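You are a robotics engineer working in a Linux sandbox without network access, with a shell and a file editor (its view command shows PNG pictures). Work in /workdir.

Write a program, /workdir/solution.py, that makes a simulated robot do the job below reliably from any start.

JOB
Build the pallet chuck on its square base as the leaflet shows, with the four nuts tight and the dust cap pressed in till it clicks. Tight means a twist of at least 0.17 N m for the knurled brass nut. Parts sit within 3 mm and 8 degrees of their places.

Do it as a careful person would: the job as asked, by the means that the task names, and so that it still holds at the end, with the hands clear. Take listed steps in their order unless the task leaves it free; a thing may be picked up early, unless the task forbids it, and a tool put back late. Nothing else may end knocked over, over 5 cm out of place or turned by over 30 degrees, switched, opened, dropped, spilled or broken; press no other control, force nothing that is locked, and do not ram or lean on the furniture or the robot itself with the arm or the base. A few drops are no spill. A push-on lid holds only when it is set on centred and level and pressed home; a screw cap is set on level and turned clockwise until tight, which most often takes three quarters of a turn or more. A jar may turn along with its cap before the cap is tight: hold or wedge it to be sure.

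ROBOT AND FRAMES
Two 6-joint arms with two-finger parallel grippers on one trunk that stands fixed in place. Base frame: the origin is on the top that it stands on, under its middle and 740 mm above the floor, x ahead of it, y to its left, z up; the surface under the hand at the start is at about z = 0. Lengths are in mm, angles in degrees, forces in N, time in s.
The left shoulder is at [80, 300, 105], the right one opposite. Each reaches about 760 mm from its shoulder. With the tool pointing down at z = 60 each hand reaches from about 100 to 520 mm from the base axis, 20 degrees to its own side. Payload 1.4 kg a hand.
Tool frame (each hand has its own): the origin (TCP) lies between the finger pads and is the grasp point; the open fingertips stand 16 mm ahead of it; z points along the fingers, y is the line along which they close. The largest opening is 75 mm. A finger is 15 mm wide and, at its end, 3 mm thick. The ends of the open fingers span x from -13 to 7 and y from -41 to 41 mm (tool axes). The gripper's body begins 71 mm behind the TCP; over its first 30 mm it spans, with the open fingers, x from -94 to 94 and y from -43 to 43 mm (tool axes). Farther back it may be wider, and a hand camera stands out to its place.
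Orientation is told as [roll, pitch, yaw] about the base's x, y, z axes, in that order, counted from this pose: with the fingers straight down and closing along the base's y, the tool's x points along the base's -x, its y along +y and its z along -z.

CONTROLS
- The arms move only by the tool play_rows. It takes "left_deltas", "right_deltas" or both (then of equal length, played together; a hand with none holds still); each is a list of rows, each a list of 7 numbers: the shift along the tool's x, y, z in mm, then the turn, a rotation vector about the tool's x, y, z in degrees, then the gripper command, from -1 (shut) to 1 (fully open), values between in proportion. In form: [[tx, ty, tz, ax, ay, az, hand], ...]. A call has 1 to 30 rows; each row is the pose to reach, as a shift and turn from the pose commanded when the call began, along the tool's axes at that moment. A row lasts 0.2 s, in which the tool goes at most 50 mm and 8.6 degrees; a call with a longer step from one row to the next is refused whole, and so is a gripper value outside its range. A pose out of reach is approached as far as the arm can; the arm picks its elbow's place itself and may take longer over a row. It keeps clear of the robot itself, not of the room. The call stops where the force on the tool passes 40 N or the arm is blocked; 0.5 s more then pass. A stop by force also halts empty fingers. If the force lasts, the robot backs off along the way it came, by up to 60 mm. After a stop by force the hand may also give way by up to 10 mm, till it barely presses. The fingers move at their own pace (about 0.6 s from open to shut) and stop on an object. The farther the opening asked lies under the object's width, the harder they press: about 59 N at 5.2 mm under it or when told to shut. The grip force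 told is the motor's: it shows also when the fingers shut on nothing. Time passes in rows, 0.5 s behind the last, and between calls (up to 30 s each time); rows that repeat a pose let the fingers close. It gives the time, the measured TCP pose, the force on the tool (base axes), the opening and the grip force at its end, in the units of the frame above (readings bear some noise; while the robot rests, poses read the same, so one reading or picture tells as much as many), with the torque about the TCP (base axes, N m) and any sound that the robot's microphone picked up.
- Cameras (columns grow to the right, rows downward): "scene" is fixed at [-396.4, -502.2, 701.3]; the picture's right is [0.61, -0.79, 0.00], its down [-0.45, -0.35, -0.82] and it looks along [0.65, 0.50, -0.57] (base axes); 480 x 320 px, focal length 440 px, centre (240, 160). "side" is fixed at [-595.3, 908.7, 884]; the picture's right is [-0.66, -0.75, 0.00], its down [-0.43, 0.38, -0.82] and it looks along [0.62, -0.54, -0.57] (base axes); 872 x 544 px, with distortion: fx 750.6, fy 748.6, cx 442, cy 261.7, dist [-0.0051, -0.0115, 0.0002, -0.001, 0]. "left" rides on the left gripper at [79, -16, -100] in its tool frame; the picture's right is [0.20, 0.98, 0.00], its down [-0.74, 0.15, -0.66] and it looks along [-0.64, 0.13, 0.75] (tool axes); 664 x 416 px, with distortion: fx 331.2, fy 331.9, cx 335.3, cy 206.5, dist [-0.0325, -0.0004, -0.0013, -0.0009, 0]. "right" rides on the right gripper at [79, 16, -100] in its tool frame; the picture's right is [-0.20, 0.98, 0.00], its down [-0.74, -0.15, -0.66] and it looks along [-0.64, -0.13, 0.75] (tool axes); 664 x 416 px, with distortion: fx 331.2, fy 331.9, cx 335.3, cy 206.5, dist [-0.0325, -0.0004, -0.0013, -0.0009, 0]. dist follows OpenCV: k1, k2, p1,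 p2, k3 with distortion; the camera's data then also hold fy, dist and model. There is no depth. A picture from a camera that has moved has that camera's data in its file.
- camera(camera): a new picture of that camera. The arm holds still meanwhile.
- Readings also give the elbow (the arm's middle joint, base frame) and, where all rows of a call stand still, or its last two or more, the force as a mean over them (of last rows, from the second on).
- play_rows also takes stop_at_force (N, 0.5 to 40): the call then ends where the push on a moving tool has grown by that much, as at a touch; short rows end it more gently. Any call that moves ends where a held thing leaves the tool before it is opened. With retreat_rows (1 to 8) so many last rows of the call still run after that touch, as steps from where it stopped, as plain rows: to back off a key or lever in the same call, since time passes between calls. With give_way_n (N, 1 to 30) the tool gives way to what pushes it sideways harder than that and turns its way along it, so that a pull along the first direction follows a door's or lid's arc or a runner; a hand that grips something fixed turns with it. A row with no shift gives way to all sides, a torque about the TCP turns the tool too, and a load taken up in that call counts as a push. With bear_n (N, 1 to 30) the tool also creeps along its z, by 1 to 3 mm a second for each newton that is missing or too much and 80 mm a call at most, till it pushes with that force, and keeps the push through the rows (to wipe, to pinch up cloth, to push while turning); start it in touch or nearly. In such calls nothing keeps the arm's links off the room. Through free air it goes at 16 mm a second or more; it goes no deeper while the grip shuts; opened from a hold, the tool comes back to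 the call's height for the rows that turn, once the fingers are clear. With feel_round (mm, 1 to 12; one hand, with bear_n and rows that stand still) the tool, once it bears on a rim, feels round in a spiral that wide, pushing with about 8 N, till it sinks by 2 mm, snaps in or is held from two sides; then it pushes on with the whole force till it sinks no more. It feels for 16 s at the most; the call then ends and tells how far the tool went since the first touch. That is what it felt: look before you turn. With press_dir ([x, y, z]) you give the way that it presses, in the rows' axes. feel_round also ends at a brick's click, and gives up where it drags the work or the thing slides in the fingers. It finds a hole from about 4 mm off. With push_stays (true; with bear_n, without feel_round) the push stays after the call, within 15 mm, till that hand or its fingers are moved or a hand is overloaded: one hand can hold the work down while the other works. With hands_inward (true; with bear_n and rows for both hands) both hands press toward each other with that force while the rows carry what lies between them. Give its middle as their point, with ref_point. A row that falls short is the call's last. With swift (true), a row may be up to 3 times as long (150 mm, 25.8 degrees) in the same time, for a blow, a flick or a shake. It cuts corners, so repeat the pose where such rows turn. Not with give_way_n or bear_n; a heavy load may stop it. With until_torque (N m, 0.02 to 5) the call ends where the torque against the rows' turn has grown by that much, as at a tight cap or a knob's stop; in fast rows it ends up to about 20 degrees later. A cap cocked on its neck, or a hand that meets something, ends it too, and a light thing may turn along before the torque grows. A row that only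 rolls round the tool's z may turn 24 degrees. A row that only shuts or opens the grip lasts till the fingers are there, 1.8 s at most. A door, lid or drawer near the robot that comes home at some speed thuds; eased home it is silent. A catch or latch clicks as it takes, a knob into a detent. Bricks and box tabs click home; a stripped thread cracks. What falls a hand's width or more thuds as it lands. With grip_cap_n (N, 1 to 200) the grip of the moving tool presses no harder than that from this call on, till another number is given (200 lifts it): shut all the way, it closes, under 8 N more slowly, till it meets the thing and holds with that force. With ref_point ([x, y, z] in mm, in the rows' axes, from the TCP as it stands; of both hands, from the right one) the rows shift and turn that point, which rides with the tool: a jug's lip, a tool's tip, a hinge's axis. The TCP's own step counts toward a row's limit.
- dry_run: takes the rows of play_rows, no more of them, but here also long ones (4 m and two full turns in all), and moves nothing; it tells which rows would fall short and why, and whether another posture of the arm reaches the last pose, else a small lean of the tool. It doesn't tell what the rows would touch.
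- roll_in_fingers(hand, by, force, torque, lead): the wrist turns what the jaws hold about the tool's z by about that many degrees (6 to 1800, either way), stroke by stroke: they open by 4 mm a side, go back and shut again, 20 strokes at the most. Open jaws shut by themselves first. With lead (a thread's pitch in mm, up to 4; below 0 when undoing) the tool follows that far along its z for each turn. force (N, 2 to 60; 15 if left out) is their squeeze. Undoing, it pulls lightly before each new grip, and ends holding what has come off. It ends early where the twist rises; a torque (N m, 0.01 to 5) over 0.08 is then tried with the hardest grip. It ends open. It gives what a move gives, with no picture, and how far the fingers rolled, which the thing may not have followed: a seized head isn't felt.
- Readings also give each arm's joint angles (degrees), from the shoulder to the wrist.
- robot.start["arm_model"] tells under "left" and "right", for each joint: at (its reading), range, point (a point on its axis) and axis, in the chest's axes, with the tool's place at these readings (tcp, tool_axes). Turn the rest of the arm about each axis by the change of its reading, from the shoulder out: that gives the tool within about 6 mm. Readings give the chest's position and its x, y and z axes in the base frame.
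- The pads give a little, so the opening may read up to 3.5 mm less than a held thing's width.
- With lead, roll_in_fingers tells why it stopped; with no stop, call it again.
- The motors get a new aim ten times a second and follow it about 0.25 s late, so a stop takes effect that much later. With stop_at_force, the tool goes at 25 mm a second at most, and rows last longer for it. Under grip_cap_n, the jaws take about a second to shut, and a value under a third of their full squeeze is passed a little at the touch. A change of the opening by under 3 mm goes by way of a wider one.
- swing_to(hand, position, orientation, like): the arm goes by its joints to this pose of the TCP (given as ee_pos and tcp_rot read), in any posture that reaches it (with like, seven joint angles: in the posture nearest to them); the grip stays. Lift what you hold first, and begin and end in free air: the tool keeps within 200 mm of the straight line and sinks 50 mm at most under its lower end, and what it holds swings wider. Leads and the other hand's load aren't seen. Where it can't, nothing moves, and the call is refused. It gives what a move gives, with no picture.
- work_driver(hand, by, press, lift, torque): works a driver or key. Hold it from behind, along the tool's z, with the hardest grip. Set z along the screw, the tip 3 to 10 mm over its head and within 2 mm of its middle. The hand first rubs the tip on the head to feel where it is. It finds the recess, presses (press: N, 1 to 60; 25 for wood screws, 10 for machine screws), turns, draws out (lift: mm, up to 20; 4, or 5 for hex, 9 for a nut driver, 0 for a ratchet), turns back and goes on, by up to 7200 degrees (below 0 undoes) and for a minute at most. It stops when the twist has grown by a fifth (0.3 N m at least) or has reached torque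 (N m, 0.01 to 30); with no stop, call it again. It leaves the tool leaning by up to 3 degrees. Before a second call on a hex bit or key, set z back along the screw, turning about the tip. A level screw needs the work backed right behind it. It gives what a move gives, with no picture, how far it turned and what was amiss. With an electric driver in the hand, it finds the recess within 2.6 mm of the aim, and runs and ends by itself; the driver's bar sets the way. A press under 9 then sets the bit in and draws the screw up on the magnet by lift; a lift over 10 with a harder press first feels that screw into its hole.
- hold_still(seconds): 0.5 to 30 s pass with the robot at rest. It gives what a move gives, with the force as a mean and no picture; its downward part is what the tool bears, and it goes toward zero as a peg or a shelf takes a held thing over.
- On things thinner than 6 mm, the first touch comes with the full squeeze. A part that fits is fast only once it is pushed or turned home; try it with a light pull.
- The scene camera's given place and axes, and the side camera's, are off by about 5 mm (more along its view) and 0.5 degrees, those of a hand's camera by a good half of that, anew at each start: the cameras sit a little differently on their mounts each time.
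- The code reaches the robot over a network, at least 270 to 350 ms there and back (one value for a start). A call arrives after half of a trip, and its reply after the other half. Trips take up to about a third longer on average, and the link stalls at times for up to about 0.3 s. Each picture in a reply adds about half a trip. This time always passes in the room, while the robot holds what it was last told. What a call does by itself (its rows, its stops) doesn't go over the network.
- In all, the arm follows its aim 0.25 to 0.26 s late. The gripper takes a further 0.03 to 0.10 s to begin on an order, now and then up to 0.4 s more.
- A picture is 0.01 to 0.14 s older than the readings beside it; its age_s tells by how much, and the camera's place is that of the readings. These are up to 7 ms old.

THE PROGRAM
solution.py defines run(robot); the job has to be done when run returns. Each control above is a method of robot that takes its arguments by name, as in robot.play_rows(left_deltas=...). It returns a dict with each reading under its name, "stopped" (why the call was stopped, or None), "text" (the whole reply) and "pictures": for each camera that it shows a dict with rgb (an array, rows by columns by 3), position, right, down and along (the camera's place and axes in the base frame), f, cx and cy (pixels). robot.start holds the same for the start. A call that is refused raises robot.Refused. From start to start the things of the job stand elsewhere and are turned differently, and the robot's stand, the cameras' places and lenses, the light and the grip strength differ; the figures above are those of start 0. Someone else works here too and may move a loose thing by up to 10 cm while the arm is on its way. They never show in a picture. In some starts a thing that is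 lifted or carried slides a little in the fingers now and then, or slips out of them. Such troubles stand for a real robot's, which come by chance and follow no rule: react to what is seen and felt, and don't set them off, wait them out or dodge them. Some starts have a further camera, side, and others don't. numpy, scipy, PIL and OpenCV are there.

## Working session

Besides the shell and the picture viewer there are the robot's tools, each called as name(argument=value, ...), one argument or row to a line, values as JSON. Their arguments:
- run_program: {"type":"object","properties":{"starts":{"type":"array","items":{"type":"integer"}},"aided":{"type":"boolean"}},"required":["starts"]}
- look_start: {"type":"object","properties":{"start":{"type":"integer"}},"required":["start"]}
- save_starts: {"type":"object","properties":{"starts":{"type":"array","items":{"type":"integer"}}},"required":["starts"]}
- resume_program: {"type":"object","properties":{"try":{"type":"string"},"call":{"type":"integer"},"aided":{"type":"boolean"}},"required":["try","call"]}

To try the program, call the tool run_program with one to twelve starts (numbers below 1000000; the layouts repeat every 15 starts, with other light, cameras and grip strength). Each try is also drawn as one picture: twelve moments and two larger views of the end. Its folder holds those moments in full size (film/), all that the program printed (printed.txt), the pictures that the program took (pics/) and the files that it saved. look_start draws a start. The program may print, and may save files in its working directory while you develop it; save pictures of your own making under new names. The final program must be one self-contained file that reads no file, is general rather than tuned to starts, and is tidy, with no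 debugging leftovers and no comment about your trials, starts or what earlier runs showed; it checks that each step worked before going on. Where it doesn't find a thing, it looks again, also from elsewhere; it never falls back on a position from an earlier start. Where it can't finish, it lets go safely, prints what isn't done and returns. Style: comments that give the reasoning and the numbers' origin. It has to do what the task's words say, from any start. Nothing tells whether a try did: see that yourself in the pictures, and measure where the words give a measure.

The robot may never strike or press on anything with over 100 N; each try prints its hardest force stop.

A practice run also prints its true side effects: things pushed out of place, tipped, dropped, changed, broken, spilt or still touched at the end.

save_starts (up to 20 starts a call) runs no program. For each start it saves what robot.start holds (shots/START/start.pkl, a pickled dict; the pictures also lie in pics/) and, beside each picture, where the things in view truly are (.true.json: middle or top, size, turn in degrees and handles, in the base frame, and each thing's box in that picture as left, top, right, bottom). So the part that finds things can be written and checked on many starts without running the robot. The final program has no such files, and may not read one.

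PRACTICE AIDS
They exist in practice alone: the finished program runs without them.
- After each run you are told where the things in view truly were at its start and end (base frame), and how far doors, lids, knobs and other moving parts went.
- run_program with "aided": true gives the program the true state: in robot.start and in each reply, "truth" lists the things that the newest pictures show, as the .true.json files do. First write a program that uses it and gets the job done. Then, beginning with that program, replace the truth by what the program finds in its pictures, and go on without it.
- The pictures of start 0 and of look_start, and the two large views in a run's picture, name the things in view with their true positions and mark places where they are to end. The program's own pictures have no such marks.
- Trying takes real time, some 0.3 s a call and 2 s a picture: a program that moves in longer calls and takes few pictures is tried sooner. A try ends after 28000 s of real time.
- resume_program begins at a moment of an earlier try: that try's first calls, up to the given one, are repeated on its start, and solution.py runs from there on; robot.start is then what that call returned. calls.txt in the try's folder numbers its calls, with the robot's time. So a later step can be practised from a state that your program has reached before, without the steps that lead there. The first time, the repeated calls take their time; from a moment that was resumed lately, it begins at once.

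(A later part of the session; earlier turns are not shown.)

```bash
cd /workdir; awk '$1>=1323 && $1<=1500' runs/014_start0/log.txt | cut -c1-170 | grep -v '^[0-9]* base ' | head -50; ls runs/014_start0; grep -n '!!' runs/014_start0/log.txt | head
```

```text
1323 held 0.85 0.39 0.85 [-0.1 -0. 0. 0.1 0.2 -0. ]
1323 above 72.72 [-0.1 0.2] lag[-2.6 -1.3 3.5] F[-2. 1. -2.] w11.2
1324 down 71.25 [0.2 0.9] lag[-1.3 -1.1 6.1] F[-1. 1. 2.] w11.2
1325 down 71.06 [0.2 1. ] lag[-0.3 -1.3 9.9] F[1. 0. 3.] w11.2
1326 rub 69.03 [ 0.7 -0.7] lag[-2.2 -1.3 3. ] F[-2. 1. -1.] w11.2
1327 down 66.60 [ 0.3 -0.3] lag[-2.3 -1.3 4.5] F[-1. 0. 1.] w11.2
1328 down 65.00 [ 0.2 -0.4] lag[-2.6 -1.3 6.8] F[ 0. -0. 2.] w11.2
1329 down 64.90 [ 0.3 -0.3] lag[-3. -1.8 9.9] F[-0. -0. 6.] w11.2
1330 rub 65.00 [ 1. -1.] lag[-2.3 -1.2 5.1] F[-2. 2. -0.] w11.2
1331 down 64.77 [ 0.7 -0.8] lag[-3.1 -1.9 8.3] F[-1. 1. 1.] w11.2
1335 done 0.71 0.90 [-0.1 -0.8 0.8 -2.1 -0.7 2.4]
1335 CHECKPOINT real 3597 sim 2445
1335 PLAN dust cap 5.50 right [ 256.9 -373.8] 24.00 22
1338 pick 0.75 1.00 [-0.4 -0.3 0.1 -0.1 -0.2 -0. ]
1339 the right arm stopped short: None
1347 FOUND dust cap 1.76 [ 257.3 -373.1]
1347 CHECKPOINT real 3615 sim 2466
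1347 PLAN dust cap 5.50 right [ 257.3 -373.1] 24.00 22
1349 pick 0.73 1.00 [-0.4 -0.2 -0.1 -0. -0.2 -0. ]
1350 the right arm stopped short: None
1358 FOUND dust cap 1.76 [ 257. -373.]
1358 CHECKPOINT real 3632 sim 2484
1358 PLAN dust cap 5.50 right [ 257. -373.] 24.00 22
1360 pick 0.72 1.00 [-0.2 -0.4 0. -0.1 -0.2 0. ]
1361 the right arm stopped short: None
1369 FOUND dust cap 1.71 [ 257.2 -373.2]
1369 CHECKPOINT real 3646 sim 2501
1369 PLAN dust cap 5.50 right [ 257.2 -373.2] 24.00 22
1371 pick 0.73 1.00 [-0.7 -0.9 0. -0.1 -0.2 -0. ]
1372 the right arm stopped short: None
1380 FOUND dust cap 1.77 [ 257.4 -373.6]
1380 CHECKPOINT real 3660 sim 2518
1380 PLAN dust cap 5.50 right [ 257.4 -373.6] 24.00 22
1382 pick 0.73 1.00 [-0.6 0.2 0. -0.1 -0.2 -0. ]
1383 the right arm stopped short: None
1391 FOUND dust cap 1.77 [ 257.1 -372.9]
1391 CHECKPOINT real 3675 sim 2535
1391 PLAN dust cap 5.50 right [ 257.1 -372.9] 24.00 22
1393 pick 0.72 1.00 [-0.3 -0.5 -0.2 -0. -0.2 -0. ]
1394 the right arm stopped short: None
1402 FOUND dust cap 1.74 [ 257.5 -373. ]
1402 CHECKPOINT real 3687 sim 2552
1402 PLAN dust cap 5.50 right [ 257.5 -373. ] 24.00 22
1404 pick 0.72 1.00 [-0.6 -0.3 0.1 -0.1 -0.2 0. ]
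1405 the right arm stopped short: None
1413 FOUND dust cap 1.76 [ 257.2 -373.2]
1413 CHECKPOINT real 3699 sim 2570
1413 PLAN dust cap 5.50 right [ 257.2 -373.2] 24.00 22
1415 pick 0.73 1.00 [-0.7 -0.3 0.2 -0. -0.2 0. ]
1416 the right arm stopped short: None
calls.txt
film
film.png
log.txt
pics
printed.txt
solution.py
state_10010.pkl
state_10021.pkl
state_10032.pkl
state_10043.pkl
state_10054.pkl
state_10065.pkl
state_10076.pkl
state_10087.pkl
state_10098.pkl
state_10109.pkl
state_10120.pkl
state_10131.pkl
state_10143.pkl
state_10154.pkl
state_10165.pkl
state_10176.pkl
state_10187.pkl
state_10198.pkl
state_10209.pkl
state_10220.pkl
state_10231.pkl
state_10242.pkl
state_10253.pkl
state_10264.pkl
state_10275.pkl
state_10286.pkl
state_10297.pkl
state_10308.pkl
state_10319.pkl
state_10330.pkl
state_10341.pkl
state_10353.pkl
state_10364.pkl
state_10375.pkl
state_10386.pkl
state_10397.pkl
state_10408.pkl
state_10419.pkl
state_10431.pkl
state_10442.pkl
state_10453.pkl
state_10464.pkl
state_10475.pkl
state_10486.pkl
state_10497.pkl
state_10508.pkl
state_10519.pkl
state_10530.pkl
state_10541.pkl
state_10552.pkl
state_10563.pkl
state_10574.pkl
state_10585.pkl
state_10596.pkl
state_10607.pkl
state_10618.pkl
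state_10629.pkl
state_10640.pkl
state_10651.pkl
state_10662.pkl
state_10673.pkl
state_10684.pkl
state_10696.pkl
state_10708.pkl
state_10719.pkl
state_10730.pkl
state_10741.pkl
state_10752.pkl
state_10764.pkl
state_10775.pkl
state_10786.pkl
state_10797.pkl
state_10808.pkl
state_10819.pkl
state_10830.pkl
state_10841.pkl
state_10852.pkl
state_10863.pkl
state_10875.pkl
state_10886.pkl
state_10897.pkl
state_10908.pkl
state_10919.pkl
state_10930.pkl
state_10941.pkl
state_10952.pkl
state_10963.pkl
state_10974.pkl
state_10985.pkl
state_10996.pkl
state_11007.pkl
state_11018.pkl
state_11029.pkl
state_11040.pkl
state_11051.pkl
state_11062.pkl
state_11073.pkl
state_11085.pkl
state_11096.pkl
state_11108.pkl
state_11119.pkl
state_11130.pkl
state_11141.pkl
state_11152.pkl
state_11163.pkl
state_11174.pkl
state_11185.pkl
state_11196.pkl
state_11207.pkl
state_11218.pkl
state_11229.pkl
state_11240.pkl
state_11251.pkl
state_11262.pkl
state_11273.pkl
state_11285.pkl
state_11296.pkl
state_11307.pkl
state_11318.pkl
state_11329.pkl
state_11340.pkl
state_11351.pkl
state_11362.pkl
state_11374.pkl
state_11385.pkl
state_11396.pkl
state_11407.pkl
state_11418.pkl
state_11429.pkl
state_11440.pkl
state_11451.pkl
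state_11462.pkl
state_11473.pkl
state_11484.pkl
state_11495.pkl
state_11506.pkl
state_11517.pkl
state_11529.pkl
state_11540.pkl
state_11552.pkl
state_11563.pkl
state_11574.pkl
state_11585.pkl
state_11596.pkl
state_11607.pkl
state_11618.pkl
state_11629.pkl
state_11640.pkl
state_11651.pkl
state_11662.pkl
state_11673.pkl
state_11684.pkl
state_11695.pkl
state_11706.pkl
state_11717.pkl
state_11728.pkl
state_11739.pkl
state_11750.pkl
state_11761.pkl
state_11772.pkl
state_11783.pkl
state_11794.pkl
state_11805.pkl
state_11817.pkl
state_11828.pkl
state_11839.pkl
state_11851.pkl
state_11863.pkl
state_11874.pkl
state_11885.pkl
state_11896.pkl
state_11907.pkl
state_11918.pkl
state_11929.pkl
state_11940.pkl
state_11951.pkl
state_11962.pkl
state_11973.pkl
state_11984.pkl
state_11995.pkl
state_12006.pkl
state_12017.pkl
state_12028.pkl
state_12039.pkl
state_12050.pkl
state_12061.pkl
state_12072.pkl
state_1208.pkl
state_12083.pkl
state_12094.pkl
state_12105.pkl
state_12116.pkl
state_12127.pkl
state_12139.pkl
state_12150.pkl
state_12161.pkl
state_12172.pkl
state_12183.pkl
state_12194.pkl
state_12205.pkl
state_12216.pkl
state_12227.pkl
state_12238.pkl
state_12249.pkl
state_12260.pkl
state_12271.pkl
state_12282.pkl
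state_12293.pkl
state_12304.pkl
state_12315.pkl
state_12326.pkl
state_12337.pkl
state_12348.pkl
state_1235.pkl
state_12359.pkl
state_12370.pkl
state_12381.pkl
state_12392.pkl
state_12403.pkl
state_12414.pkl
state_12425.pkl
state_12437.pkl
state_12448.pkl
state_12459.pkl
state_12470.pkl
state_12481.pkl
state_12492.pkl
state_12503.pkl
state_12514.pkl
state_12525.pkl
state_12536.pkl
state_12547.pkl
state_12558.pkl
state_12569.pkl
state_12580.pkl
state_12591.pkl
state_12602.pkl
state_12613.pkl
state_12624.pkl
state_12635.pkl
state_1264.pkl
state_12646.pkl
state_12657.pkl
state_12668.pkl
state_12680.pkl
state_12691.pkl
state_12702.pkl
state_12713.pkl
state_12724.pkl
state_12736.pkl
state_12747.pkl
state_12758.pkl
state_12769.pkl
state_12780.pkl
state_12791.pkl
state_12802.pkl
state_12813.pkl
state_12824.pkl
state_12835.pkl
state_12846.pkl
state_12857.pkl
state_12868.pkl
state_12879.pkl
state_12890.pkl
state_12901.pkl
state_12912.pkl
state_12923.pkl
state_12934.pkl
state_12945.pkl
state_12956.pkl
state_12967.pkl
state_1297.pkl
state_12978.pkl
state_12989.pkl
state_13000.pkl
state_13011.pkl
state_13022.pkl
state_13033.pkl
state_13044.pkl
state_13055.pkl
state_13066.pkl
state_13077.pkl
state_13088.pkl
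state_13099.pkl
state_13110.pkl
state_13121.pkl
state_13132.pkl
state_13143.pkl
state_13154.pkl
state_13165.pkl
state_13176.pkl
state_13187.pkl
state_13198.pkl
state_13209.pkl
state_13220.pkl
state_13231.pkl
state_13242.pkl
state_13253.pkl
state_13264.pkl
state_13275.pkl
state_13286.pkl
state_13297.pkl
state_13308.pkl
state_13319.pkl
state_13330.pkl
state_13341.pkl
state_1335.pkl
state_13352.pkl
state_13364.pkl
state_13375.pkl
state_13387.pkl
state_13398.pkl
state_13409.pkl
state_13420.pkl
state_13431.pkl
state_13442.pkl
state_13453.pkl
state_13464.pkl
state_1347.pkl
state_13475.pkl
state_13486.pkl
state_13497.pkl
state_13508.pkl
state_13519.pkl
state_13530.pkl
state_13541.pkl
state_13552.pkl
state_13564.pkl
state_13575.pkl
state_1358.pkl
state_13586.pkl
state_13597.pkl
state_13609.pkl
state_13620.pkl
state_13631.pkl
state_13642.pkl
state_13653.pkl
state_13664.pkl
state_13675.pkl
state_13686.pkl
state_1369.pkl
state_13697.pkl
state_13708.pkl
state_13719.pkl
state_13730.pkl
state_13741.pkl
state_13752.pkl
state_13763.pkl
state_13774.pkl
state_13785.pkl
state_13796.pkl
state_1380.pkl
state_13807.pkl
state_13818.pkl
state_13829.pkl
state_13840.pkl
state_13851.pkl
state_13862.pkl
state_13873.pkl
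state_13884.pkl
state_13895.pkl
state_13906.pkl
state_1391.pkl
state_13917.pkl
state_13928.pkl
state_13939.pkl
state_13950.pkl
state_13961.pkl
state_13972.pkl
state_13983.pkl
state_13994.pkl
state_14005.pkl
state_14016.pkl
state_1402.pkl
state_14027.pkl
state_14038.pkl
state_14049.pkl
state_14060.pkl
state_14071.pkl
state_14082.pkl
state_14093.pkl
state_14104.pkl
state_14115.pkl
state_14126.pkl
state_1413.pkl
state_14137.pkl
state_14148.pkl
state_14159.pkl
state_14170.pkl
state_14181.pkl
state_14192.pkl
state_14203.pkl
state_14214.pkl
state_14225.pkl
state_14236.pkl
state_1424.pkl
state_14247.pkl
state_14258.pkl
state_14269.pkl
state_14280.pkl
state_14291.pkl
state_14302.pkl
state_14313.pkl
state_14324.pkl
state_14336.pkl
state_14347.pkl
state_1435.pkl
state_14358.pkl
state_14369.pkl
state_14380.pkl
state_14391.pkl
state_14402.pkl
state_14413.pkl
state_14424.pkl
state_14435.pkl
state_14446.pkl
state_14457.pkl
state_1446.pkl
state_14468.pkl
state_14479.pkl
state_14490.pkl
state_14501.pkl
state_14512.pkl
state_14523.pkl
state_14534.pkl
state_14545.pkl
state_14556.pkl
state_14567.pkl
state_1457.pkl
state_14578.pkl
state_14589.pkl
state_14600.pkl
state_14611.pkl
state_14622.pkl
state_14633.pkl
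state_14644.pkl
state_14655.pkl
state_14666.pkl
state_14677.pkl
state_1468.pkl
state_14688.pkl
state_14699.pkl
state_14710.pkl
state_14721.pkl
state_14732.pkl
state_14743.pkl
state_14754.pkl
state_14766.pkl
state_14777.pkl
state_14789.pkl
state_1479.pkl
state_14800.pkl
state_14811.pkl
state_14823.pkl
state_14834.pkl
state_14845.pkl
state_14856.pkl
state_14867.pkl
state_14879.pkl
state_14890.pkl
state_1490.pkl
state_14901.pkl
state_14912.pkl
state_14924.pkl
state_14935.pkl
state_14946.pkl
state_14957.pkl
state_14968.pkl
state_14979.pkl
state_14990.pkl
state_15001.pkl
state_1501.pkl
state_15012.pkl
state_15023.pkl
state_15034.pkl
state_15045.pkl
state_15056.pkl
state_15067.pkl
state_15078.pkl
state_15089.pkl
state_15100.pkl
state_15111.pkl
state_1512.pkl
state_15122.pkl
state_15133.pkl
state_15144.pkl
state_15155.pkl
state_15166.pkl
state_15177.pkl
state_15188.pkl
state_15199.pkl
state_15210.pkl
state_15221.pkl
state_1523.pkl
state_15232.pkl
state_15243.pkl
state_15254.pkl
state_15265.pkl
state_15276.pkl
state_15287.pkl
state_15298.pkl
state_15309.pkl
state_15320.pkl
state_15331.pkl
state_1534.pkl
state_15342.pkl
state_15353.pkl
state_15364.pkl
state_15375.pkl
state_15387.pkl
state_15398.pkl
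state_15409.pkl
state_15420.pkl
state_15431.pkl
state_15442.pkl
state_1545.pkl
state_15453.pkl
state_15465.pkl
state_15476.pkl
state_15487.pkl
state_15498.pkl
state_15509.pkl
state_15520.pkl
state_15531.pkl
state_15543.pkl
state_15555.pkl
state_1556.pkl
state_15566.pkl
state_15577.pkl
state_15588.pkl
state_15599.pkl
state_15610.pkl
state_15621.pkl
state_15632.pkl
state_15643.pkl
state_15654.pkl
state_15665.pkl
state_1567.pkl
state_15676.pkl
state_15687.pkl
state_15698.pkl
state_15709.pkl
state_15720.pkl
state_15731.pkl
state_15742.pkl
state_15753.pkl
state_15764.pkl
state_15775.pkl
state_1578.pkl
state_15786.pkl
state_15797.pkl
state_15808.pkl
state_15819.pkl
state_15830.pkl
state_15841.pkl
state_15853.pkl
state_15864.pkl
state_15875.pkl
state_15886.pkl
state_1589.pkl
state_15897.pkl
state_15908.pkl
state_15919.pkl
state_15930.pkl
state_15941.pkl
state_15953.pkl
state_15964.pkl
state_15975.pkl
state_15986.pkl
state_15997.pkl
state_1600.pkl
state_16008.pkl
state_16019.pkl
state_16030.pkl
state_16041.pkl
state_16053.pkl
state_16064.pkl
state_16075.pkl
state_16086.pkl
state_16097.pkl
state_16108.pkl
state_1611.pkl
state_16120.pkl
state_16131.pkl
state_16142.pkl
state_16153.pkl
state_16165.pkl
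state_16176.pkl
state_16187.pkl
state_16198.pkl
state_16209.pkl
state_1622.pkl
state_16220.pkl
state_16231.pkl
state_16242.pkl
state_16253.pkl
state_16264.pkl
state_16275.pkl
state_16286.pkl
state_16297.pkl
state_16308.pkl
state_16319.pkl
state_1633.pkl
state_16330.pkl
state_16341.pkl
state_16352.pkl
state_16363.pkl
state_16374.pkl
state_16385.pkl
state_16396.pkl
state_16407.pkl
state_16418.pkl
state_16429.pkl
state_1644.pkl
state_16440.pkl
state_16451.pkl
state_16462.pkl
state_16473.pkl
state_16484.pkl
state_16495.pkl
state_16506.pkl
state_16517.pkl
state_16528.pkl
state_16539.pkl
state_1655.pkl
state_16550.pkl
state_16561.pkl
state_16572.pkl
state_16583.pkl
state_16594.pkl
state_16606.pkl
state_16617.pkl
state_16628.pkl
state_16639.pkl
state_16650.pkl
state_1666.pkl
state_16661.pkl
state_16672.pkl
state_16683.pkl
state_16694.pkl
state_16705.pkl
state_16716.pkl
state_16727.pkl
state_16738.pkl
state_1677.pkl
state_1688.pkl
state_1699.pkl
state_1710.pkl
state_1721.pkl
state_1732.pkl
state_1743.pkl
state_1754.pkl
state_1765.pkl
state_1776.pkl
state_1787.pkl
state_1798.pkl
state_1809.pkl
state_1820.pkl
state_1832.pkl
state_1843.pkl
state_1854.pkl
state_1865.pkl
state_1876.pkl
state_1887.pkl
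state_1898.pkl
state_1909.pkl
state_1920.pkl
state_1931.pkl
state_1942.pkl
state_1953.pkl
state_1964.pkl
state_1975.pkl
state_1986.pkl
state_1997.pkl
state_2008.pkl
state_2019.pkl
state_2030.pkl
state_2042.pkl
state_2053.pkl
state_2064.pkl
state_2075.pkl
state_2086.pkl
state_2097.pkl
state_2108.pkl
state_2119.pkl
state_2130.pkl
state_2142.pkl
state_2153.pkl
state_2164.pkl
state_2175.pkl
state_2186.pkl
state_2197.pkl
state_2208.pkl
state_2219.pkl
state_2231.pkl
state_2242.pkl
state_2253.pkl
state_2264.pkl
state_2276.pkl
state_2287.pkl
state_2298.pkl
state_2309.pkl
state_2320.pkl
state_2331.pkl
state_2342.pkl
state_2354.pkl
state_2365.pkl
state_2376.pkl
state_2387.pkl
state_2398.pkl
state_2409.pkl
state_2420.pkl
state_2431.pkl
state_2442.pkl
state_2453.pkl
state_2464.pkl
state_2475.pkl
state_2486.pkl
state_2497.pkl
state_2508.pkl
state_2519.pkl
state_2530.pkl
state_2541.pkl
state_2552.pkl
state_2563.pkl
state_2574.pkl
state_2585.pkl
state_2597.pkl
state_2608.pkl
state_2619.pkl
state_2630.pkl
state_2641.pkl
state_2652.pkl
state_2663.pkl
state_2674.pkl
state_2685.pkl
state_2697.pkl
state_2708.pkl
state_2719.pkl
state_2730.pkl
state_2741.pkl
state_2752.pkl
state_2764.pkl
state_2775.pkl
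state_2786.pkl
state_2798.pkl
state_2809.pkl
state_2820.pkl
state_2831.pkl
state_2842.pkl
state_2853.pkl
state_2865.pkl
state_2876.pkl
state_2887.pkl
state_2898.pkl
state_2909.pkl
state_2920.pkl
state_2932.pkl
state_2944.pkl
state_2955.pkl
state_2966.pkl
state_2978.pkl
state_2989.pkl
state_3001.pkl
state_3012.pkl
state_3023.pkl
state_3034.pkl
state_3045.pkl
state_3056.pkl
state_3067.pkl
state_3078.pkl
state_3089.pkl
state_3100.pkl
state_3111.pkl
state_3122.pkl
state_3133.pkl
state_3144.pkl
state_3155.pkl
state_3166.pkl
state_3178.pkl
state_3189.pkl
state_3200.pkl
state_3211.pkl
state_3223.pkl
state_3234.pkl
state_3245.pkl
state_3256.pkl
state_3267.pkl
state_3278.pkl
state_3289.pkl
state_3300.pkl
state_3311.pkl
state_3322.pkl
state_3334.pkl
state_3345.pkl
state_3356.pkl
state_3368.pkl
state_3379.pkl
state_3390.pkl
state_3401.pkl
state_3412.pkl
state_3423.pkl
state_3434.pkl
state_3445.pkl
state_3456.pkl
state_3468.pkl
state_3479.pkl
state_3490.pkl
state_3501.pkl
state_3512.pkl
state_3523.pkl
state_3534.pkl
state_3545.pkl
state_3556.pkl
state_3567.pkl
state_3578.pkl
state_3589.pkl
state_3600.pkl
state_3611.pkl
state_3622.pkl
state_3633.pkl
state_3644.pkl
state_3656.pkl
state_3667.pkl
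state_3678.pkl
state_3689.pkl
state_3700.pkl
state_3711.pkl
state_3722.pkl
state_3733.pkl
state_3744.pkl
state_3755.pkl
state_3766.pkl
state_3778.pkl
state_3789.pkl
state_3801.pkl
state_3812.pkl
state_3823.pkl
state_3834.pkl
state_3845.pkl
state_3857.pkl
state_3868.pkl
state_3879.pkl
state_3890.pkl
state_3901.pkl
state_3912.pkl
state_3923.pkl
state_3934.pkl
state_3945.pkl
state_3956.pkl
state_3967.pkl
state_3978.pkl
state_3989.pkl
state_4001.pkl
state_4012.pkl
state_4023.pkl
state_4034.pkl
state_4045.pkl
state_4056.pkl
state_4067.pkl
state_4078.pkl
state_4089.pkl
state_4100.pkl
state_4111.pkl
state_4122.pkl
state_4133.pkl
state_4144.pkl
state_4155.pkl
state_4166.pkl
state_4178.pkl
state_4189.pkl
state_4200.pkl
state_4211.pkl
state_4222.pkl
state_4233.pkl
state_4244.pkl
state_4255.pkl
state_4266.pkl
state_4277.pkl
state_4288.pkl
state_4299.pkl
state_4310.pkl
state_4321.pkl
state_4332.pkl
state_4343.pkl
state_4354.pkl
state_4365.pkl
state_4376.pkl
state_4387.pkl
state_4398.pkl
state_4409.pkl
state_4420.pkl
state_4431.pkl
state_4442.pkl
state_4454.pkl
state_4466.pkl
state_4477.pkl
state_4488.pkl
state_4499.pkl
state_4510.pkl
state_4521.pkl
state_4532.pkl
state_4543.pkl
state_4554.pkl
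state_4565.pkl
state_4576.pkl
state_4588.pkl
state_459.pkl
state_4599.pkl
state_4611.pkl
state_4623.pkl
state_4634.pkl
state_4645.pkl
state_4656.pkl
state_4667.pkl
state_467.pkl
state_4678.pkl
state_4689.pkl
state_4700.pkl
state_4711.pkl
state_4722.pkl
state_4733.pkl
state_4744.pkl
state_4755.pkl
state_4766.pkl
state_4777.pkl
state_4788.pkl
state_4800.pkl
state_4811.pkl
state_4822.pkl
state_4833.pkl
state_4844.pkl
state_4855.pkl
state_4866.pkl
state_4878.pkl
state_4889.pkl
state_4900.pkl
state_4911.pkl
state_492.pkl
state_4922.pkl
state_4933.pkl
state_4944.pkl
state_4955.pkl
state_4966.pkl
state_4977.pkl
state_4989.pkl
state_5001.pkl
state_5012.pkl
state_5023.pkl
state_5034.pkl
state_5045.pkl
state_5056.pkl
state_5067.pkl
state_5078.pkl
state_5089.pkl
state_5100.pkl
state_5111.pkl
state_5122.pkl
state_5133.pkl
state_514.pkl
state_5144.pkl
state_5155.pkl
state_5166.pkl
state_5177.pkl
state_5188.pkl
state_5199.pkl
state_5210.pkl
state_5221.pkl
state_5232.pkl
state_5243.pkl
state_5254.pkl
state_5266.pkl
state_5278.pkl
state_5289.pkl
state_5300.pkl
state_5311.pkl
state_5322.pkl
state_5333.pkl
state_5344.pkl
state_5355.pkl
state_5366.pkl
state_5377.pkl
state_5388.pkl
state_5399.pkl
state_541.pkl
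state_5411.pkl
state_5422.pkl
state_5433.pkl
state_5444.pkl
state_5455.pkl
state_5466.pkl
state_5477.pkl
state_5488.pkl
state_5499.pkl
state_5510.pkl
state_5521.pkl
state_5532.pkl
state_5543.pkl
state_5555.pkl
state_5566.pkl
state_5577.pkl
state_5588.pkl
state_5599.pkl
state_5610.pkl
state_5621.pkl
state_5632.pkl
state_5643.pkl
state_5654.pkl
state_5665.pkl
state_567.pkl
state_5676.pkl
state_5687.pkl
state_5698.pkl
state_5709.pkl
state_5720.pkl
state_5731.pkl
state_5742.pkl
state_5753.pkl
state_5764.pkl
state_5775.pkl
state_5786.pkl
state_5797.pkl
state_5808.pkl
state_5819.pkl
state_5830.pkl
state_5841.pkl
state_5852.pkl
state_5863.pkl
state_5874.pkl
state_5885.pkl
state_5896.pkl
state_5907.pkl
state_5918.pkl
state_5929.pkl
state_5940.pkl
state_5951.pkl
state_5962.pkl
state_5973.pkl
state_5984.pkl
state_5995.pkl
state_6007.pkl
state_6018.pkl
state_6029.pkl
state_6040.pkl
state_6051.pkl
state_6062.pkl
state_6073.pkl
state_6084.pkl
state_6095.pkl
state_6106.pkl
state_6118.pkl
state_6130.pkl
state_614.pkl
state_6141.pkl
state_6152.pkl
state_6163.pkl
state_6174.pkl
state_6185.pkl
state_6196.pkl
state_6208.pkl
state_6219.pkl
state_6230.pkl
state_6241.pkl
state_6252.pkl
state_6263.pkl
state_6274.pkl
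state_6285.pkl
state_6296.pkl
state_6307.pkl
state_6318.pkl
state_6329.pkl
state_6340.pkl
state_6351.pkl
state_6362.pkl
state_6373.pkl
state_6384.pkl
state_6395.pkl
state_6406.pkl
state_6417.pkl
state_6428.pkl
state_6439.pkl
state_6450.pkl
state_6461.pkl
state_6472.pkl
state_6483.pkl
state_6494.pkl
state_6505.pkl
state_6517.pkl
state_6528.pkl
state_6539.pkl
state_6550.pkl
state_6562.pkl
state_6573.pkl
state_6584.pkl
state_6595.pkl
state_6606.pkl
state_6617.pkl
state_6628.pkl
state_6639.pkl
state_6650.pkl
state_6661.pkl
state_6673.pkl
state_6684.pkl
state_6696.pkl
state_6708.pkl
state_6719.pkl
state_6730.pkl
state_6741.pkl
state_6752.pkl
state_6763.pkl
state_6774.pkl
state_6785.pkl
state_6796.pkl
state_6807.pkl
state_6818.pkl
state_6830.pkl
state_6841.pkl
state_6853.pkl
state_6864.pkl
state_6876.pkl
state_6887.pkl
state_6899.pkl
state_6911.pkl
state_6922.pkl
state_6933.pkl
state_6944.pkl
state_6955.pkl
state_6966.pkl
state_6977.pkl
state_6988.pkl
state_6999.pkl
state_7010.pkl
state_7021.pkl
state_7032.pkl
state_7043.pkl
state_7054.pkl
state_7065.pkl
state_7076.pkl
state_7087.pkl
state_7098.pkl
state_7109.pkl
state_7120.pkl
state_7131.pkl
state_7142.pkl
state_7153.pkl
state_7164.pkl
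state_7175.pkl
state_7186.pkl
state_7197.pkl
state_7208.pkl
state_7219.pkl
state_7230.pkl
state_7241.pkl
state_7252.pkl
state_7264.pkl
state_7275.pkl
state_7286.pkl
state_7297.pkl
state_7308.pkl
state_7319.pkl
state_7330.pkl
state_7342.pkl
state_7353.pkl
state_7364.pkl
state_7375.pkl
state_7386.pkl
state_7397.pkl
state_7408.pkl
state_7419.pkl
state_7431.pkl
state_7442.pkl
state_7453.pkl
state_7464.pkl
state_7475.pkl
state_7486.pkl
state_7498.pkl
state_7509.pkl
state_7521.pkl
state_7532.pkl
state_7544.pkl
state_7555.pkl
state_7566.pkl
state_7578.pkl
state_7589.pkl
state_7600.pkl
state_7612.pkl
state_7624.pkl
state_7635.pkl
state_7646.pkl
state_7657.pkl
state_7668.pkl
state_7679.pkl
state_7690.pkl
state_7701.pkl
state_7713.pkl
state_7724.pkl
state_7736.pkl
state_7747.pkl
state_7758.pkl
state_7769.pkl
state_7780.pkl
state_7791.pkl
state_7802.pkl
state_7813.pkl
state_7824.pkl
state_7835.pkl
state_7847.pkl
state_7858.pkl
state_7869.pkl
state_7880.pkl
state_789.pkl
state_7891.pkl
state_7902.pkl
state_7913.pkl
state_7925.pkl
state_7936.pkl
state_7947.pkl
state_7958.pkl
state_7969.pkl
state_7980.pkl
state_7991.pkl
state_8002.pkl
state_8013.pkl
state_8024.pkl
state_8035.pkl
state_8046.pkl
state_8057.pkl
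state_8068.pkl
state_8079.pkl
state_8090.pkl
state_8101.pkl
state_8112.pkl
state_8123.pkl
state_8134.pkl
state_8145.pkl
state_8156.pkl
state_8167.pkl
state_8178.pkl
state_8189.pkl
state_8200.pkl
state_8211.pkl
state_8223.pkl
state_8234.pkl
state_8245.pkl
state_8256.pkl
state_8267.pkl
state_827.pkl
state_8278.pkl
state_8289.pkl
state_8300.pkl
state_8311.pkl
state_8323.pkl
state_8334.pkl
state_8346.pkl
state_8357.pkl
state_8368.pkl
state_8379.pkl
state_8390.pkl
state_8401.pkl
state_8412.pkl
state_8423.pkl
state_8434.pkl
state_8445.pkl
state_8456.pkl
state_8467.pkl
state_8478.pkl
state_8489.pkl
state_8500.pkl
state_8511.pkl
state_8522.pkl
state_8533.pkl
state_8544.pkl
state_8555.pkl
state_8566.pkl
state_8577.pkl
state_8588.pkl
state_8599.pkl
state_8610.pkl
state_8621.pkl
state_8632.pkl
state_8643.pkl
state_8654.pkl
state_8666.pkl
state_8677.pkl
state_8688.pkl
state_8699.pkl
state_8710.pkl
state_8721.pkl
state_8732.pkl
state_8743.pkl
state_8754.pkl
state_8766.pkl
state_8777.pkl
state_8788.pkl
state_8799.pkl
state_8810.pkl
state_8821.pkl
state_8832.pkl
state_8843.pkl
state_8854.pkl
state_8865.pkl
state_8876.pkl
state_8888.pkl
state_8899.pkl
state_8910.pkl
state_8922.pkl
state_8933.pkl
state_8944.pkl
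state_8955.pkl
state_8966.pkl
state_8977.pkl
state_8988.pkl
state_9000.pkl
state_9012.pkl
state_9023.pkl
state_9034.pkl
state_9045.pkl
state_9056.pkl
state_9067.pkl
state_9078.pkl
state_9089.pkl
state_9100.pkl
state_9111.pkl
state_9122.pkl
state_9133.pkl
state_9144.pkl
state_9155.pkl
state_9166.pkl
state_9177.pkl
state_9188.pkl
state_9199.pkl
state_9210.pkl
state_9221.pkl
state_9232.pkl
state_9244.pkl
state_9255.pkl
state_9266.pkl
state_9277.pkl
state_9288.pkl
state_9299.pkl
state_9310.pkl
state_9321.pkl
state_9333.pkl
state_9344.pkl
state_9355.pkl
state_9366.pkl
state_9377.pkl
state_9388.pkl
state_9399.pkl
state_9410.pkl
state_9421.pkl
state_9432.pkl
state_9443.pkl
state_9454.pkl
state_9465.pkl
state_9476.pkl
state_9488.pkl
state_9499.pkl
state_9510.pkl
state_9521.pkl
state_9532.pkl
state_9543.pkl
state_9554.pkl
state_9565.pkl
state_9576.pkl
state_9587.pkl
state_9598.pkl
state_9609.pkl
state_9621.pkl
state_9632.pkl
state_9643.pkl
state_9655.pkl
state_9667.pkl
state_9678.pkl
state_9689.pkl
state_9700.pkl
state_9711.pkl
state_9722.pkl
state_9733.pkl
state_9744.pkl
state_9755.pkl
state_9766.pkl
state_9777.pkl
state_9788.pkl
state_9799.pkl
state_9810.pkl
state_9821.pkl
state_9833.pkl
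state_9844.pkl
state_9855.pkl
state_9866.pkl
state_9877.pkl
state_9888.pkl
state_9899.pkl
state_9910.pkl
state_9921.pkl
state_9932.pkl
state_9943.pkl
state_995.pkl
state_9954.pkl
state_9966.pkl
state_9977.pkl
state_9988.pkl
state_9999.pkl
texts.txt
tr
```

```bash
cd /workdir/runs/014_start0; grep -E '^(1336|1337|1338|1339|1340|1341|1350) ' texts.txt | cut -c1-600; python - <<'E'
import glob,os,re
for f in glob.glob('state_*.pkl'):
    if int(re.findall(r'\d+',f)[0])>1350: os.remove(f)
for f in glob.glob('tr/*.pkl'):
    if int(re.findall(r'\d+',f)[0])>1350: os.remove(f)
E
rm -rf pics; du -sh .; grep -E '^ *(1338|1339|1340)\b' calls.txt | cut -c1-900; head -3 calls.txt | cut -c1-300; cut -d' ' -f2- texts.txt | head -1000 | grep -o "\[.*" | sed 's/[0-9.-]\+/N/g' | sort | uniq -c | sort -rn | cut -c1-300 | head -12
```

```text
1336 play_rows {'grip_cap_n': 200, 'swift': False} ["left joints allow a turn about the tool's z of: [80.0, -80.0]"]
1337 play_rows {'grip_cap_n': 200, 'swift': False} ["right joints allow a turn about the tool's z of: [130.0, -120.0]"]
1338 camera {'camera': 'right'} ['taken']
1339 play_rows {'grip_cap_n': 200, 'swift': False} ["right hand out of reach, approached as far as the arm can: row 2 (row 2: the arm would meet the robot's body; short by 6.0 mm and 0.0 degrees)", "right joints allow a turn about the tool's z of: [130.0, -120.0]"]
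1340 play_rows {'grip_cap_n': 200, 'swift': False} ["right joints allow a turn about the tool's z of: [130.0, -120.0]"]
1341 swing_to {'hand': 'right', 'position': [253.3, -373.7, 52.900000000000006], 'orientation': [0.09999999999999855, -23.799999999999994, -16.9], 'like': [-21.6, -26.6, 0.0, 141.9, 40.7, 87.7, -4.5]} []
1350 play_rows {'grip_cap_n': 200, 'swift': False} ["right hand out of reach, approached as far as the arm can: row 1 (row 1: the arm would meet the robot's body; short by 10.0 mm and 0.0 degrees)", "right joints allow a turn about the tool's z of: [140.0, -120.0]"]
119M	.
1338 2453.0 s camera
1339 2454.5 s play_rows
1340 2455.8 s play_rows
1 2.8 s play_rows
2 3.2 s camera
3 6.2 s play_rows
    700 ["left joints allow a turn about the tool's z of: [N, N]"]
    222 ['taken']
     56 ["right joints allow a turn about the tool's z of: [N, N]"]
     11 [N, N, N], 'orientation': [N, N, N], 'like': [N, N, N, N, N, N, N]} []
     11 ["right hand out of reach, approached as far as the arm can: row N (row N: the arm would meet the robot's body; short by N mm and N degrees)", "right joints allow a turn about the tool's z of: [N, N]"]
```

```bash
cd /workdir/runs/014_start0; awk '$1>=560 && $1<=995' log.txt | awk '$2=="stroke"{gsub(/[\[\]]/," "); printf "%s ", $5} $2=="nut"{printf "(%s) ", $5} $2=="STROKE"{print ""; print}'; echo; python - <<'E'
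import re,numpy as np
np.set_printoptions(precision=1,suppress=True)
c=np.zeros(6)
for l in open('log.txt'):
    w=l.split()
    if len(w)>2 and w[1]=='base' and 560<int(w[0])<1230:
        c+=np.array(re.findall(r'\[(.*)\]',l)[0].split(),float); print(w[0],c[[0,1,5]],end='; ')
E
grep 'out of reach' texts.txt | head -3 | cut -c1-200; grep -h 'out of reach' ../0{07,08,09,10,11,12,13}*/texts.txt | wc -l; grep -E 'twist|stroke' ../013_start0/log.txt | cut -c1-110 | tail -25
```

```text
567 STROKE left 21 0.00
(76.47) -4. 4. 2. (74.76) 4. 1. 5. (73.28) 2. -3. 3. (71.89) 0. 2. 2. (70.77) 3. (70.41) 1. (70.59) 4. (70.38) 4. (70.65) 2. (70.31) 
614 STROKE left 21 0.00
(75.18) 5. 4. 8. (73.36) 2. 4. 3. (71.75) 15. 5. 0. (71.03) 9. (71.10) -1. 4. (70.84) 9. (70.79) 14. (70.73) 11. (70.74) 30. (70.93) 1. (70.74) 9. (70.75) 8. (70.74) 5. (70.79) 11. (70.75) 4. (70.80) 6. (70.76) 5. (70.71) 5. (70.61) 4. (70.67) 7. (70.76) -2. (70.67) 10. (70.78) 7. (70.65) 13. (70.72) 5. (70.66) 14. (70.70) -2. (70.63) 2. (70.82) 11. (70.82) 15. (70.76) 15. (70.74) 9. (70.84) 1. (70.71) 18. (70.85) 7. (70.69) 9. (70.69) 10. (70.79) 6. (70.76) 7. (70.70) 17. (70.83) 3. (70.86) 9. (70.73) 9. (70.59) 6. (70.73) 10. (70.75) 12. (70.81) 14. (70.65) 5. (70.55) 5. (70.63) 13. (70.68) 5. (70.78) 7. (70.60) 
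789 STROKE left 21 0.00
(76.08) 2. 4. 2. (74.62) 2. 11. -2. (72.98) 2. 3. 0. (71.49) 1. 2. (70.38) 3. (70.40) 7. (70.22) 
827 STROKE left 15 8.00
(76.77) 10. 2. 2. (75.71) 7. -1. 7. (74.70) 2. 2. 1. (73.97) 1. 5. 0. (73.17) -1. 2. 1. (72.35) 7. 4. 0. (71.53) 4. 2. 14. (70.78) 10. (70.73) 7. (70.73) 9. (70.79) 0. (70.64) 14. (70.68) 14. (70.66) 12. (70.71) 6. (70.77) 4. (70.70) 13. (70.67) 6. (70.64) 14. (70.79) 9. (70.75) 6. (70.72) 7. (70.68) 14. (70.66) 9. (70.69) 9. (70.63) 10. (70.80) 8. (70.69) 16. (70.63) 8. (70.73) 11. (70.62) 8. (70.71) 13. (70.69) 17. (70.72) 5. (70.62) 14. (70.75) 19. (70.65) 8. (70.63) 8. (70.76) 19. (70.65) 3. (70.79) 14. (70.58) 11. (70.68) 15. (70.63) 6. (70.57) 19. (70.70) 
995 STROKE left 21 0.00

567 [0.1 0.  0. ]; 569 [ 0.3 -0.4  0.1]; 577 [-0.7  0.5 -0.1]; 584 [-0.6  0.5  0. ]; 591 [-0.8  0.9  0. ]; 598 [-0.6  0.7 -0.1]; 601 [-0.   0.2  0. ]; 604 [-1.3  0.9 -0.2]; 607 [-0.7  0.8 -0.1]; 610 [-0.7  0.5 -0.2]; 613 [-0.8  0.8  0. ]; 616 [-1.1  0.2 -0.6]; 625 [-1.4 -0.1 -0.5]; 632 [-0.7 -0.4 -0.6]; 639 [-0.8  0.  -0.5]; 642 [-1.1  0.  -0.7]; 647 [-1.1  0.3 -0.7]; 650 [-0.9 -0.3 -0.5]; 653 [-1.1  0.4 -0.7]; 656 [-1.5  0.4 -0.5]; 659 [-1.4  0.2 -0.6]; 662 [-1.  -0.2 -0.3]; 665 [-0.9  0.3 -0.5]; 668 [-0.7 -0.  -0.3]; 671 [-0.9  0.7 -0.5]; 674 [-1.   0.2 -0.4]; 677 [-1.2  0.7 -0.5]; 680 [-0.6 -0.3 -0.2]; 683 [-1.2  0.4 -0.4]; 686 [-0.4 -0.3  0. ]; 689 [-1.3  0.2 -0.4]; 692 [-0.7 -0.4 -0.1]; 695 [-1.3  0.3 -0.4]; 698 [-0.6 -0.1 -0.3]; 701 [-1.2  0.2 -0.3]; 704 [-1.5  0.5 -0.3]; 707 [-1.2 -0.2 -0.1]; 710 [-0.  -1.3 -0. ]; 713 [-1.1  0.2 -0.3]; 716 [-1.5 -0.2 -0.2]; 719 [-1.1  0.5 -0.3]; 722 [-1.3 -0.1 -0.3]; 725 [-1.4  0.5 -0.3]; 728 [-0.3 -0.5 -0.2]; 731 [-1.6 -1.  -0.2]; 734 [-1.4  0.1 -0.3]; 737 [-1.4  0.2 -0.3]; 740 [-1.3  0.3 -0.3]; 743 [-1.7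  0.3 -0.3]; 746 [-1.4 -0.  -0.3]; 749 [-0.4 -0.6 -0. ]; 752 [-1.2 -0.2 -0.3]; 755 [-1.  -0.  -0.2]; 758 [-1.1  0.2 -0.3]; 761 [-1.3  0.3 -0.3]; 764 [-1.1  0.4 -0.3]; 767 [-1.2  0.1 -0.3]; 770 [-0.6 -0.3 -0.2]; 773 [ 0.4 -1.5 -0.1]; 776 [-0.4 -0.8 -0.2]; 779 [-1.   0.1 -0.4]; 782 [-1.3 -0.  -0.4]; 785 [-0.6 -0.3 -0.3]; 788 [-1.  -0.2 -0.5]; 791 [-0.  -0.5  0.1]; 801 [-1.   0.5 -0.1]; 808 [-1.2  0.3 -0. ]; 815 [-1.   0.6 -0.1]; 820 [-1.1  0.3 -0. ]; 823 [-0.5 -0.5  0.1]; 826 [-0.8  0.7 -0. ]; 829 [ 0.1 -0.9  0.1]; 838 [ 0.1 -1.1  0.1]; 845 [ 0.2 -0.   0.2]; 852 [-0.1 -0.9  0.1]; 859 [ 0.2 -1.2  0.2]; 866 [ 1.  -1.   0.2]; 873 [ 0.3 -1.   0.2]; 880 [ 0.8 -1.1  0.2]; 883 [ 0.4 -0.8  0.3]; 886 [ 0.7 -0.7  0.1]; 889 [ 0.4 -1.   0.2]; 892 [ 0.7 -0.6  0.2]; 895 [ 0.9 -0.9  0.2]; 898 [ 0.2 -0.9  0.1]; 901 [ 0.6 -0.7  0.2]; 904 [ 0.3 -0.7  0.1]; 907 [ 0.7 -0.7  0.2]; 910 [ 0.7 -0.6  0.2]; 913 [-0.2 -1.1  0.1]; 916 [ 0.2 -1.   0.1]; 919 [ 0.7 -0.9  0.1]; 922 [ 0.7 -0.5  0.1]; 925 [ 0.7 -0.5  0.2]; 928 [-0.  -0.3 -0. ]; 931 [ 0.9 -0.7  0.1]; 934 [ 0.5 -0.5  0.1]; 937 [ 0.7 -1.2  0.1]; 940 [ 0.5 -0.9  0.1]; 943 [ 0.2 -0.1 -0. ]; 946 [-0.2 -1.5  0.1]; 949 [ 0.3 -0.7 -0. ]; 952 [ 1.  -1.   0.1]; 955 [ 0.9 -0.9  0.1]; 958 [-0.  -1.7 -0. ]; 961 [ 0.8 -0.7  0.1]; 964 [ 0.3 -0.8  0.1]; 967 [ 0.6 -0.9  0.1]; 970 [ 0.5 -0.8  0.1]; 973 [ 0.7 -0.3  0.2]; 976 [ 1.1 -0.9  0.3]; 979 [ 0.5 -0.9  0.2]; 982 [ 0.1 -1.3 -0. ]; 985 [ 0.2  0.1 -0.1]; 988 [ 0.9 -0.7  0.1]; 991 [ 0.7 -0.7  0.2]; 994 [ 1.1 -0.8  0.2]; 997 [ 0.3 -0.3 -0.1]; 1027 [-0.2 -0.7 -0.2]; 1055 [ 0.4 -0.3  0.1]; 1082 [ 0.2 -0.8  0.1]; 1103 [ 0.5 -0.6 -0.1]; 1132 [-0.1 -0.7 -0.2]; 1160 [-0.3  0.2 -0. ]; 1188 [ 0.5 -0.6 -0. ]; 1220 [ 0.5 -0.6 -0. ]; 1223 [ 1.1 -0.5  0.1]; 1339 play_rows {'grip_cap_n': 200, 'swift': False} ["right hand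 out of reach, approached as far as the arm can: row 2 (row 2: the arm would meet the robot's body; short by 6.0 mm and 0.0 degrees)", "r
1350 play_rows {'grip_cap_n': 200, 'swift': False} ["right hand out of reach, approached as far as the arm can: row 1 (row 1: the arm would meet the robot's body; short by 10.0 mm and 0.0 degrees)", "
1361 play_rows {'grip_cap_n': 200, 'swift': False} ["right hand out of reach, approached as far as the arm can: row 1 (row 1: the arm would meet the robot's body; short by 3.0 mm and 0.0 degrees)", "r
0
506 stroke 2 15 M [-7. 2. 3.] rolllag 0.53 lag[-0.5 0. 2.6] F[-1. 1. 2.] w21.1 883.90
507 stroke 2 15 M [-12. -8. 5.] rolllag 0.24 lag[1.2 0.8 1.9] F[ 1. -0. 1.] w21.1 888.00
513 stroke 3 15 M [-7. -6. 2.] rolllag 0.48 lag[ 1. -1.1 2. ] F[ 2. -3. 1.] w21.0 905.10
514 stroke 3 15 M [-9. -4. 6.] rolllag 0.72 lag[-0.5 -0.2 1.2] F[ 0. -1. 1.] w21.0 909.20
520 stroke 4 15 M [ 4. -1. 7.] rolllag 0.48 lag[-0.4 -0.8 1.9] F[-4. 3. -0.] w21.2 926.40
521 stroke 4 15 M [-11. -13. 6.] rolllag 0.40 lag[0.1 0.1 1.4] F[-0. -1. 1.] w21.2 930.50
527 stroke 5 15 M [-12. -7. 8.] rolllag 0.26 lag[-0. -0.1 2.2] F[-4. 3. 1.] w21.2 947.80
528 stroke 5 15 M [-8. -8. 6.] rolllag 0.62 lag[0.4 0.4 1.5] F[-1. 1. 0.] w21.2 951.80
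534 stroke 6 15 M [-2. 0. 4.] rolllag 0.61 lag[-0.7 0. 2.3] F[1. 0. 2.] w20.8 968.90
535 stroke 6 15 M [-15. -8. 1.] rolllag 0.70 lag[0.8 0.4 1.7] F[-0. -1. 0.] w20.8 972.90
541 stroke 7 15 M [ 5. -20. 6.] rolllag 0.50 lag[-0.3 0.3 2.8] F[-4. 2. -0.] w20.9 990.00
542 stroke 7 15 M [-2. 1. 7.] rolllag 0.48 lag[0.7 0.3 2.2] F[ 2. -1. 2.] w20.9 994.10
548 stroke 8 15 M [-8. 9. 6.] rolllag 0.22 lag[ 0.3 -0.3 2.7] F[ 3. -1. 3.] w20.7 1011.30
549 stroke 8 15 M [ 4. -9. 7.] rolllag 0.33 lag[0.5 0.6 2.1] F[ 2. -2. 3.] w20.7 1015.50
555 stroke 9 15 M [-15. 0. 3.] rolllag 0.60 lag[ 0.2 -1. 2. ] F[-1. 2. 1.] w20.8 1032.60
556 stroke 9 15 M [ 6. 15. 13.] rolllag 0.93 lag[-1. -0.8 1.6] F[ 3. -4. 2.] w20.8 1036.70
562 stroke 10 15 M [-17. -4. 9.] rolllag 0.58 lag[-0.1 0.1 2.1] F[-2. 3. 0.] w21.1 1053.70
563 stroke 10 15 M [-6. 7. 13.] rolllag 0.92 lag[0.8 0.5 1.9] F[ 3. -3. 0.] w21.1 1057.80
569 stroke 11 15 M [ 10. -11. 16.] rolllag 1.17 lag[ 0.6 -0.5 1.9] F[-3. 1. -0.] w20.8 1075.20
570 stroke 11 15 M [-14. -2. 10.] rolllag 1.18 lag[ 0. -0.1 1.4] F[ 1. -2. 2.] w20.9 1079.20
576 stroke 12 15 M [12. -5. 14.] rolllag 1.13 lag[ 0.6 -1.5 1.6] F[-2. 0. 1.] w20.8 1096.40
577 stroke 12 15 M [-10. -2. 9.] rolllag 1.12 lag[-0.1 -0.8 0.9] F[ 1. -1. 1.] w20.9 1100.40
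583 stroke 13 15 M [ 4. -5. 24.] rolllag 1.46 lag[ 0.4 -1.7 1.1] F[-0. 0. 2.] w20.9 1117.30
584 stroke 13 15 M [ 0. -6. 22.] rolllag 1.33 lag[-0.2 -0.3 0.7] F[ 2. -4. 0.] w20.7 1121.40
590 stroke 14 22.50 M [-2. 7. 28.] rolllag 1.73 lag[ 0.2 -1.3 2.7] F[ 2. -1. 2.] w21.0 1138.10
```

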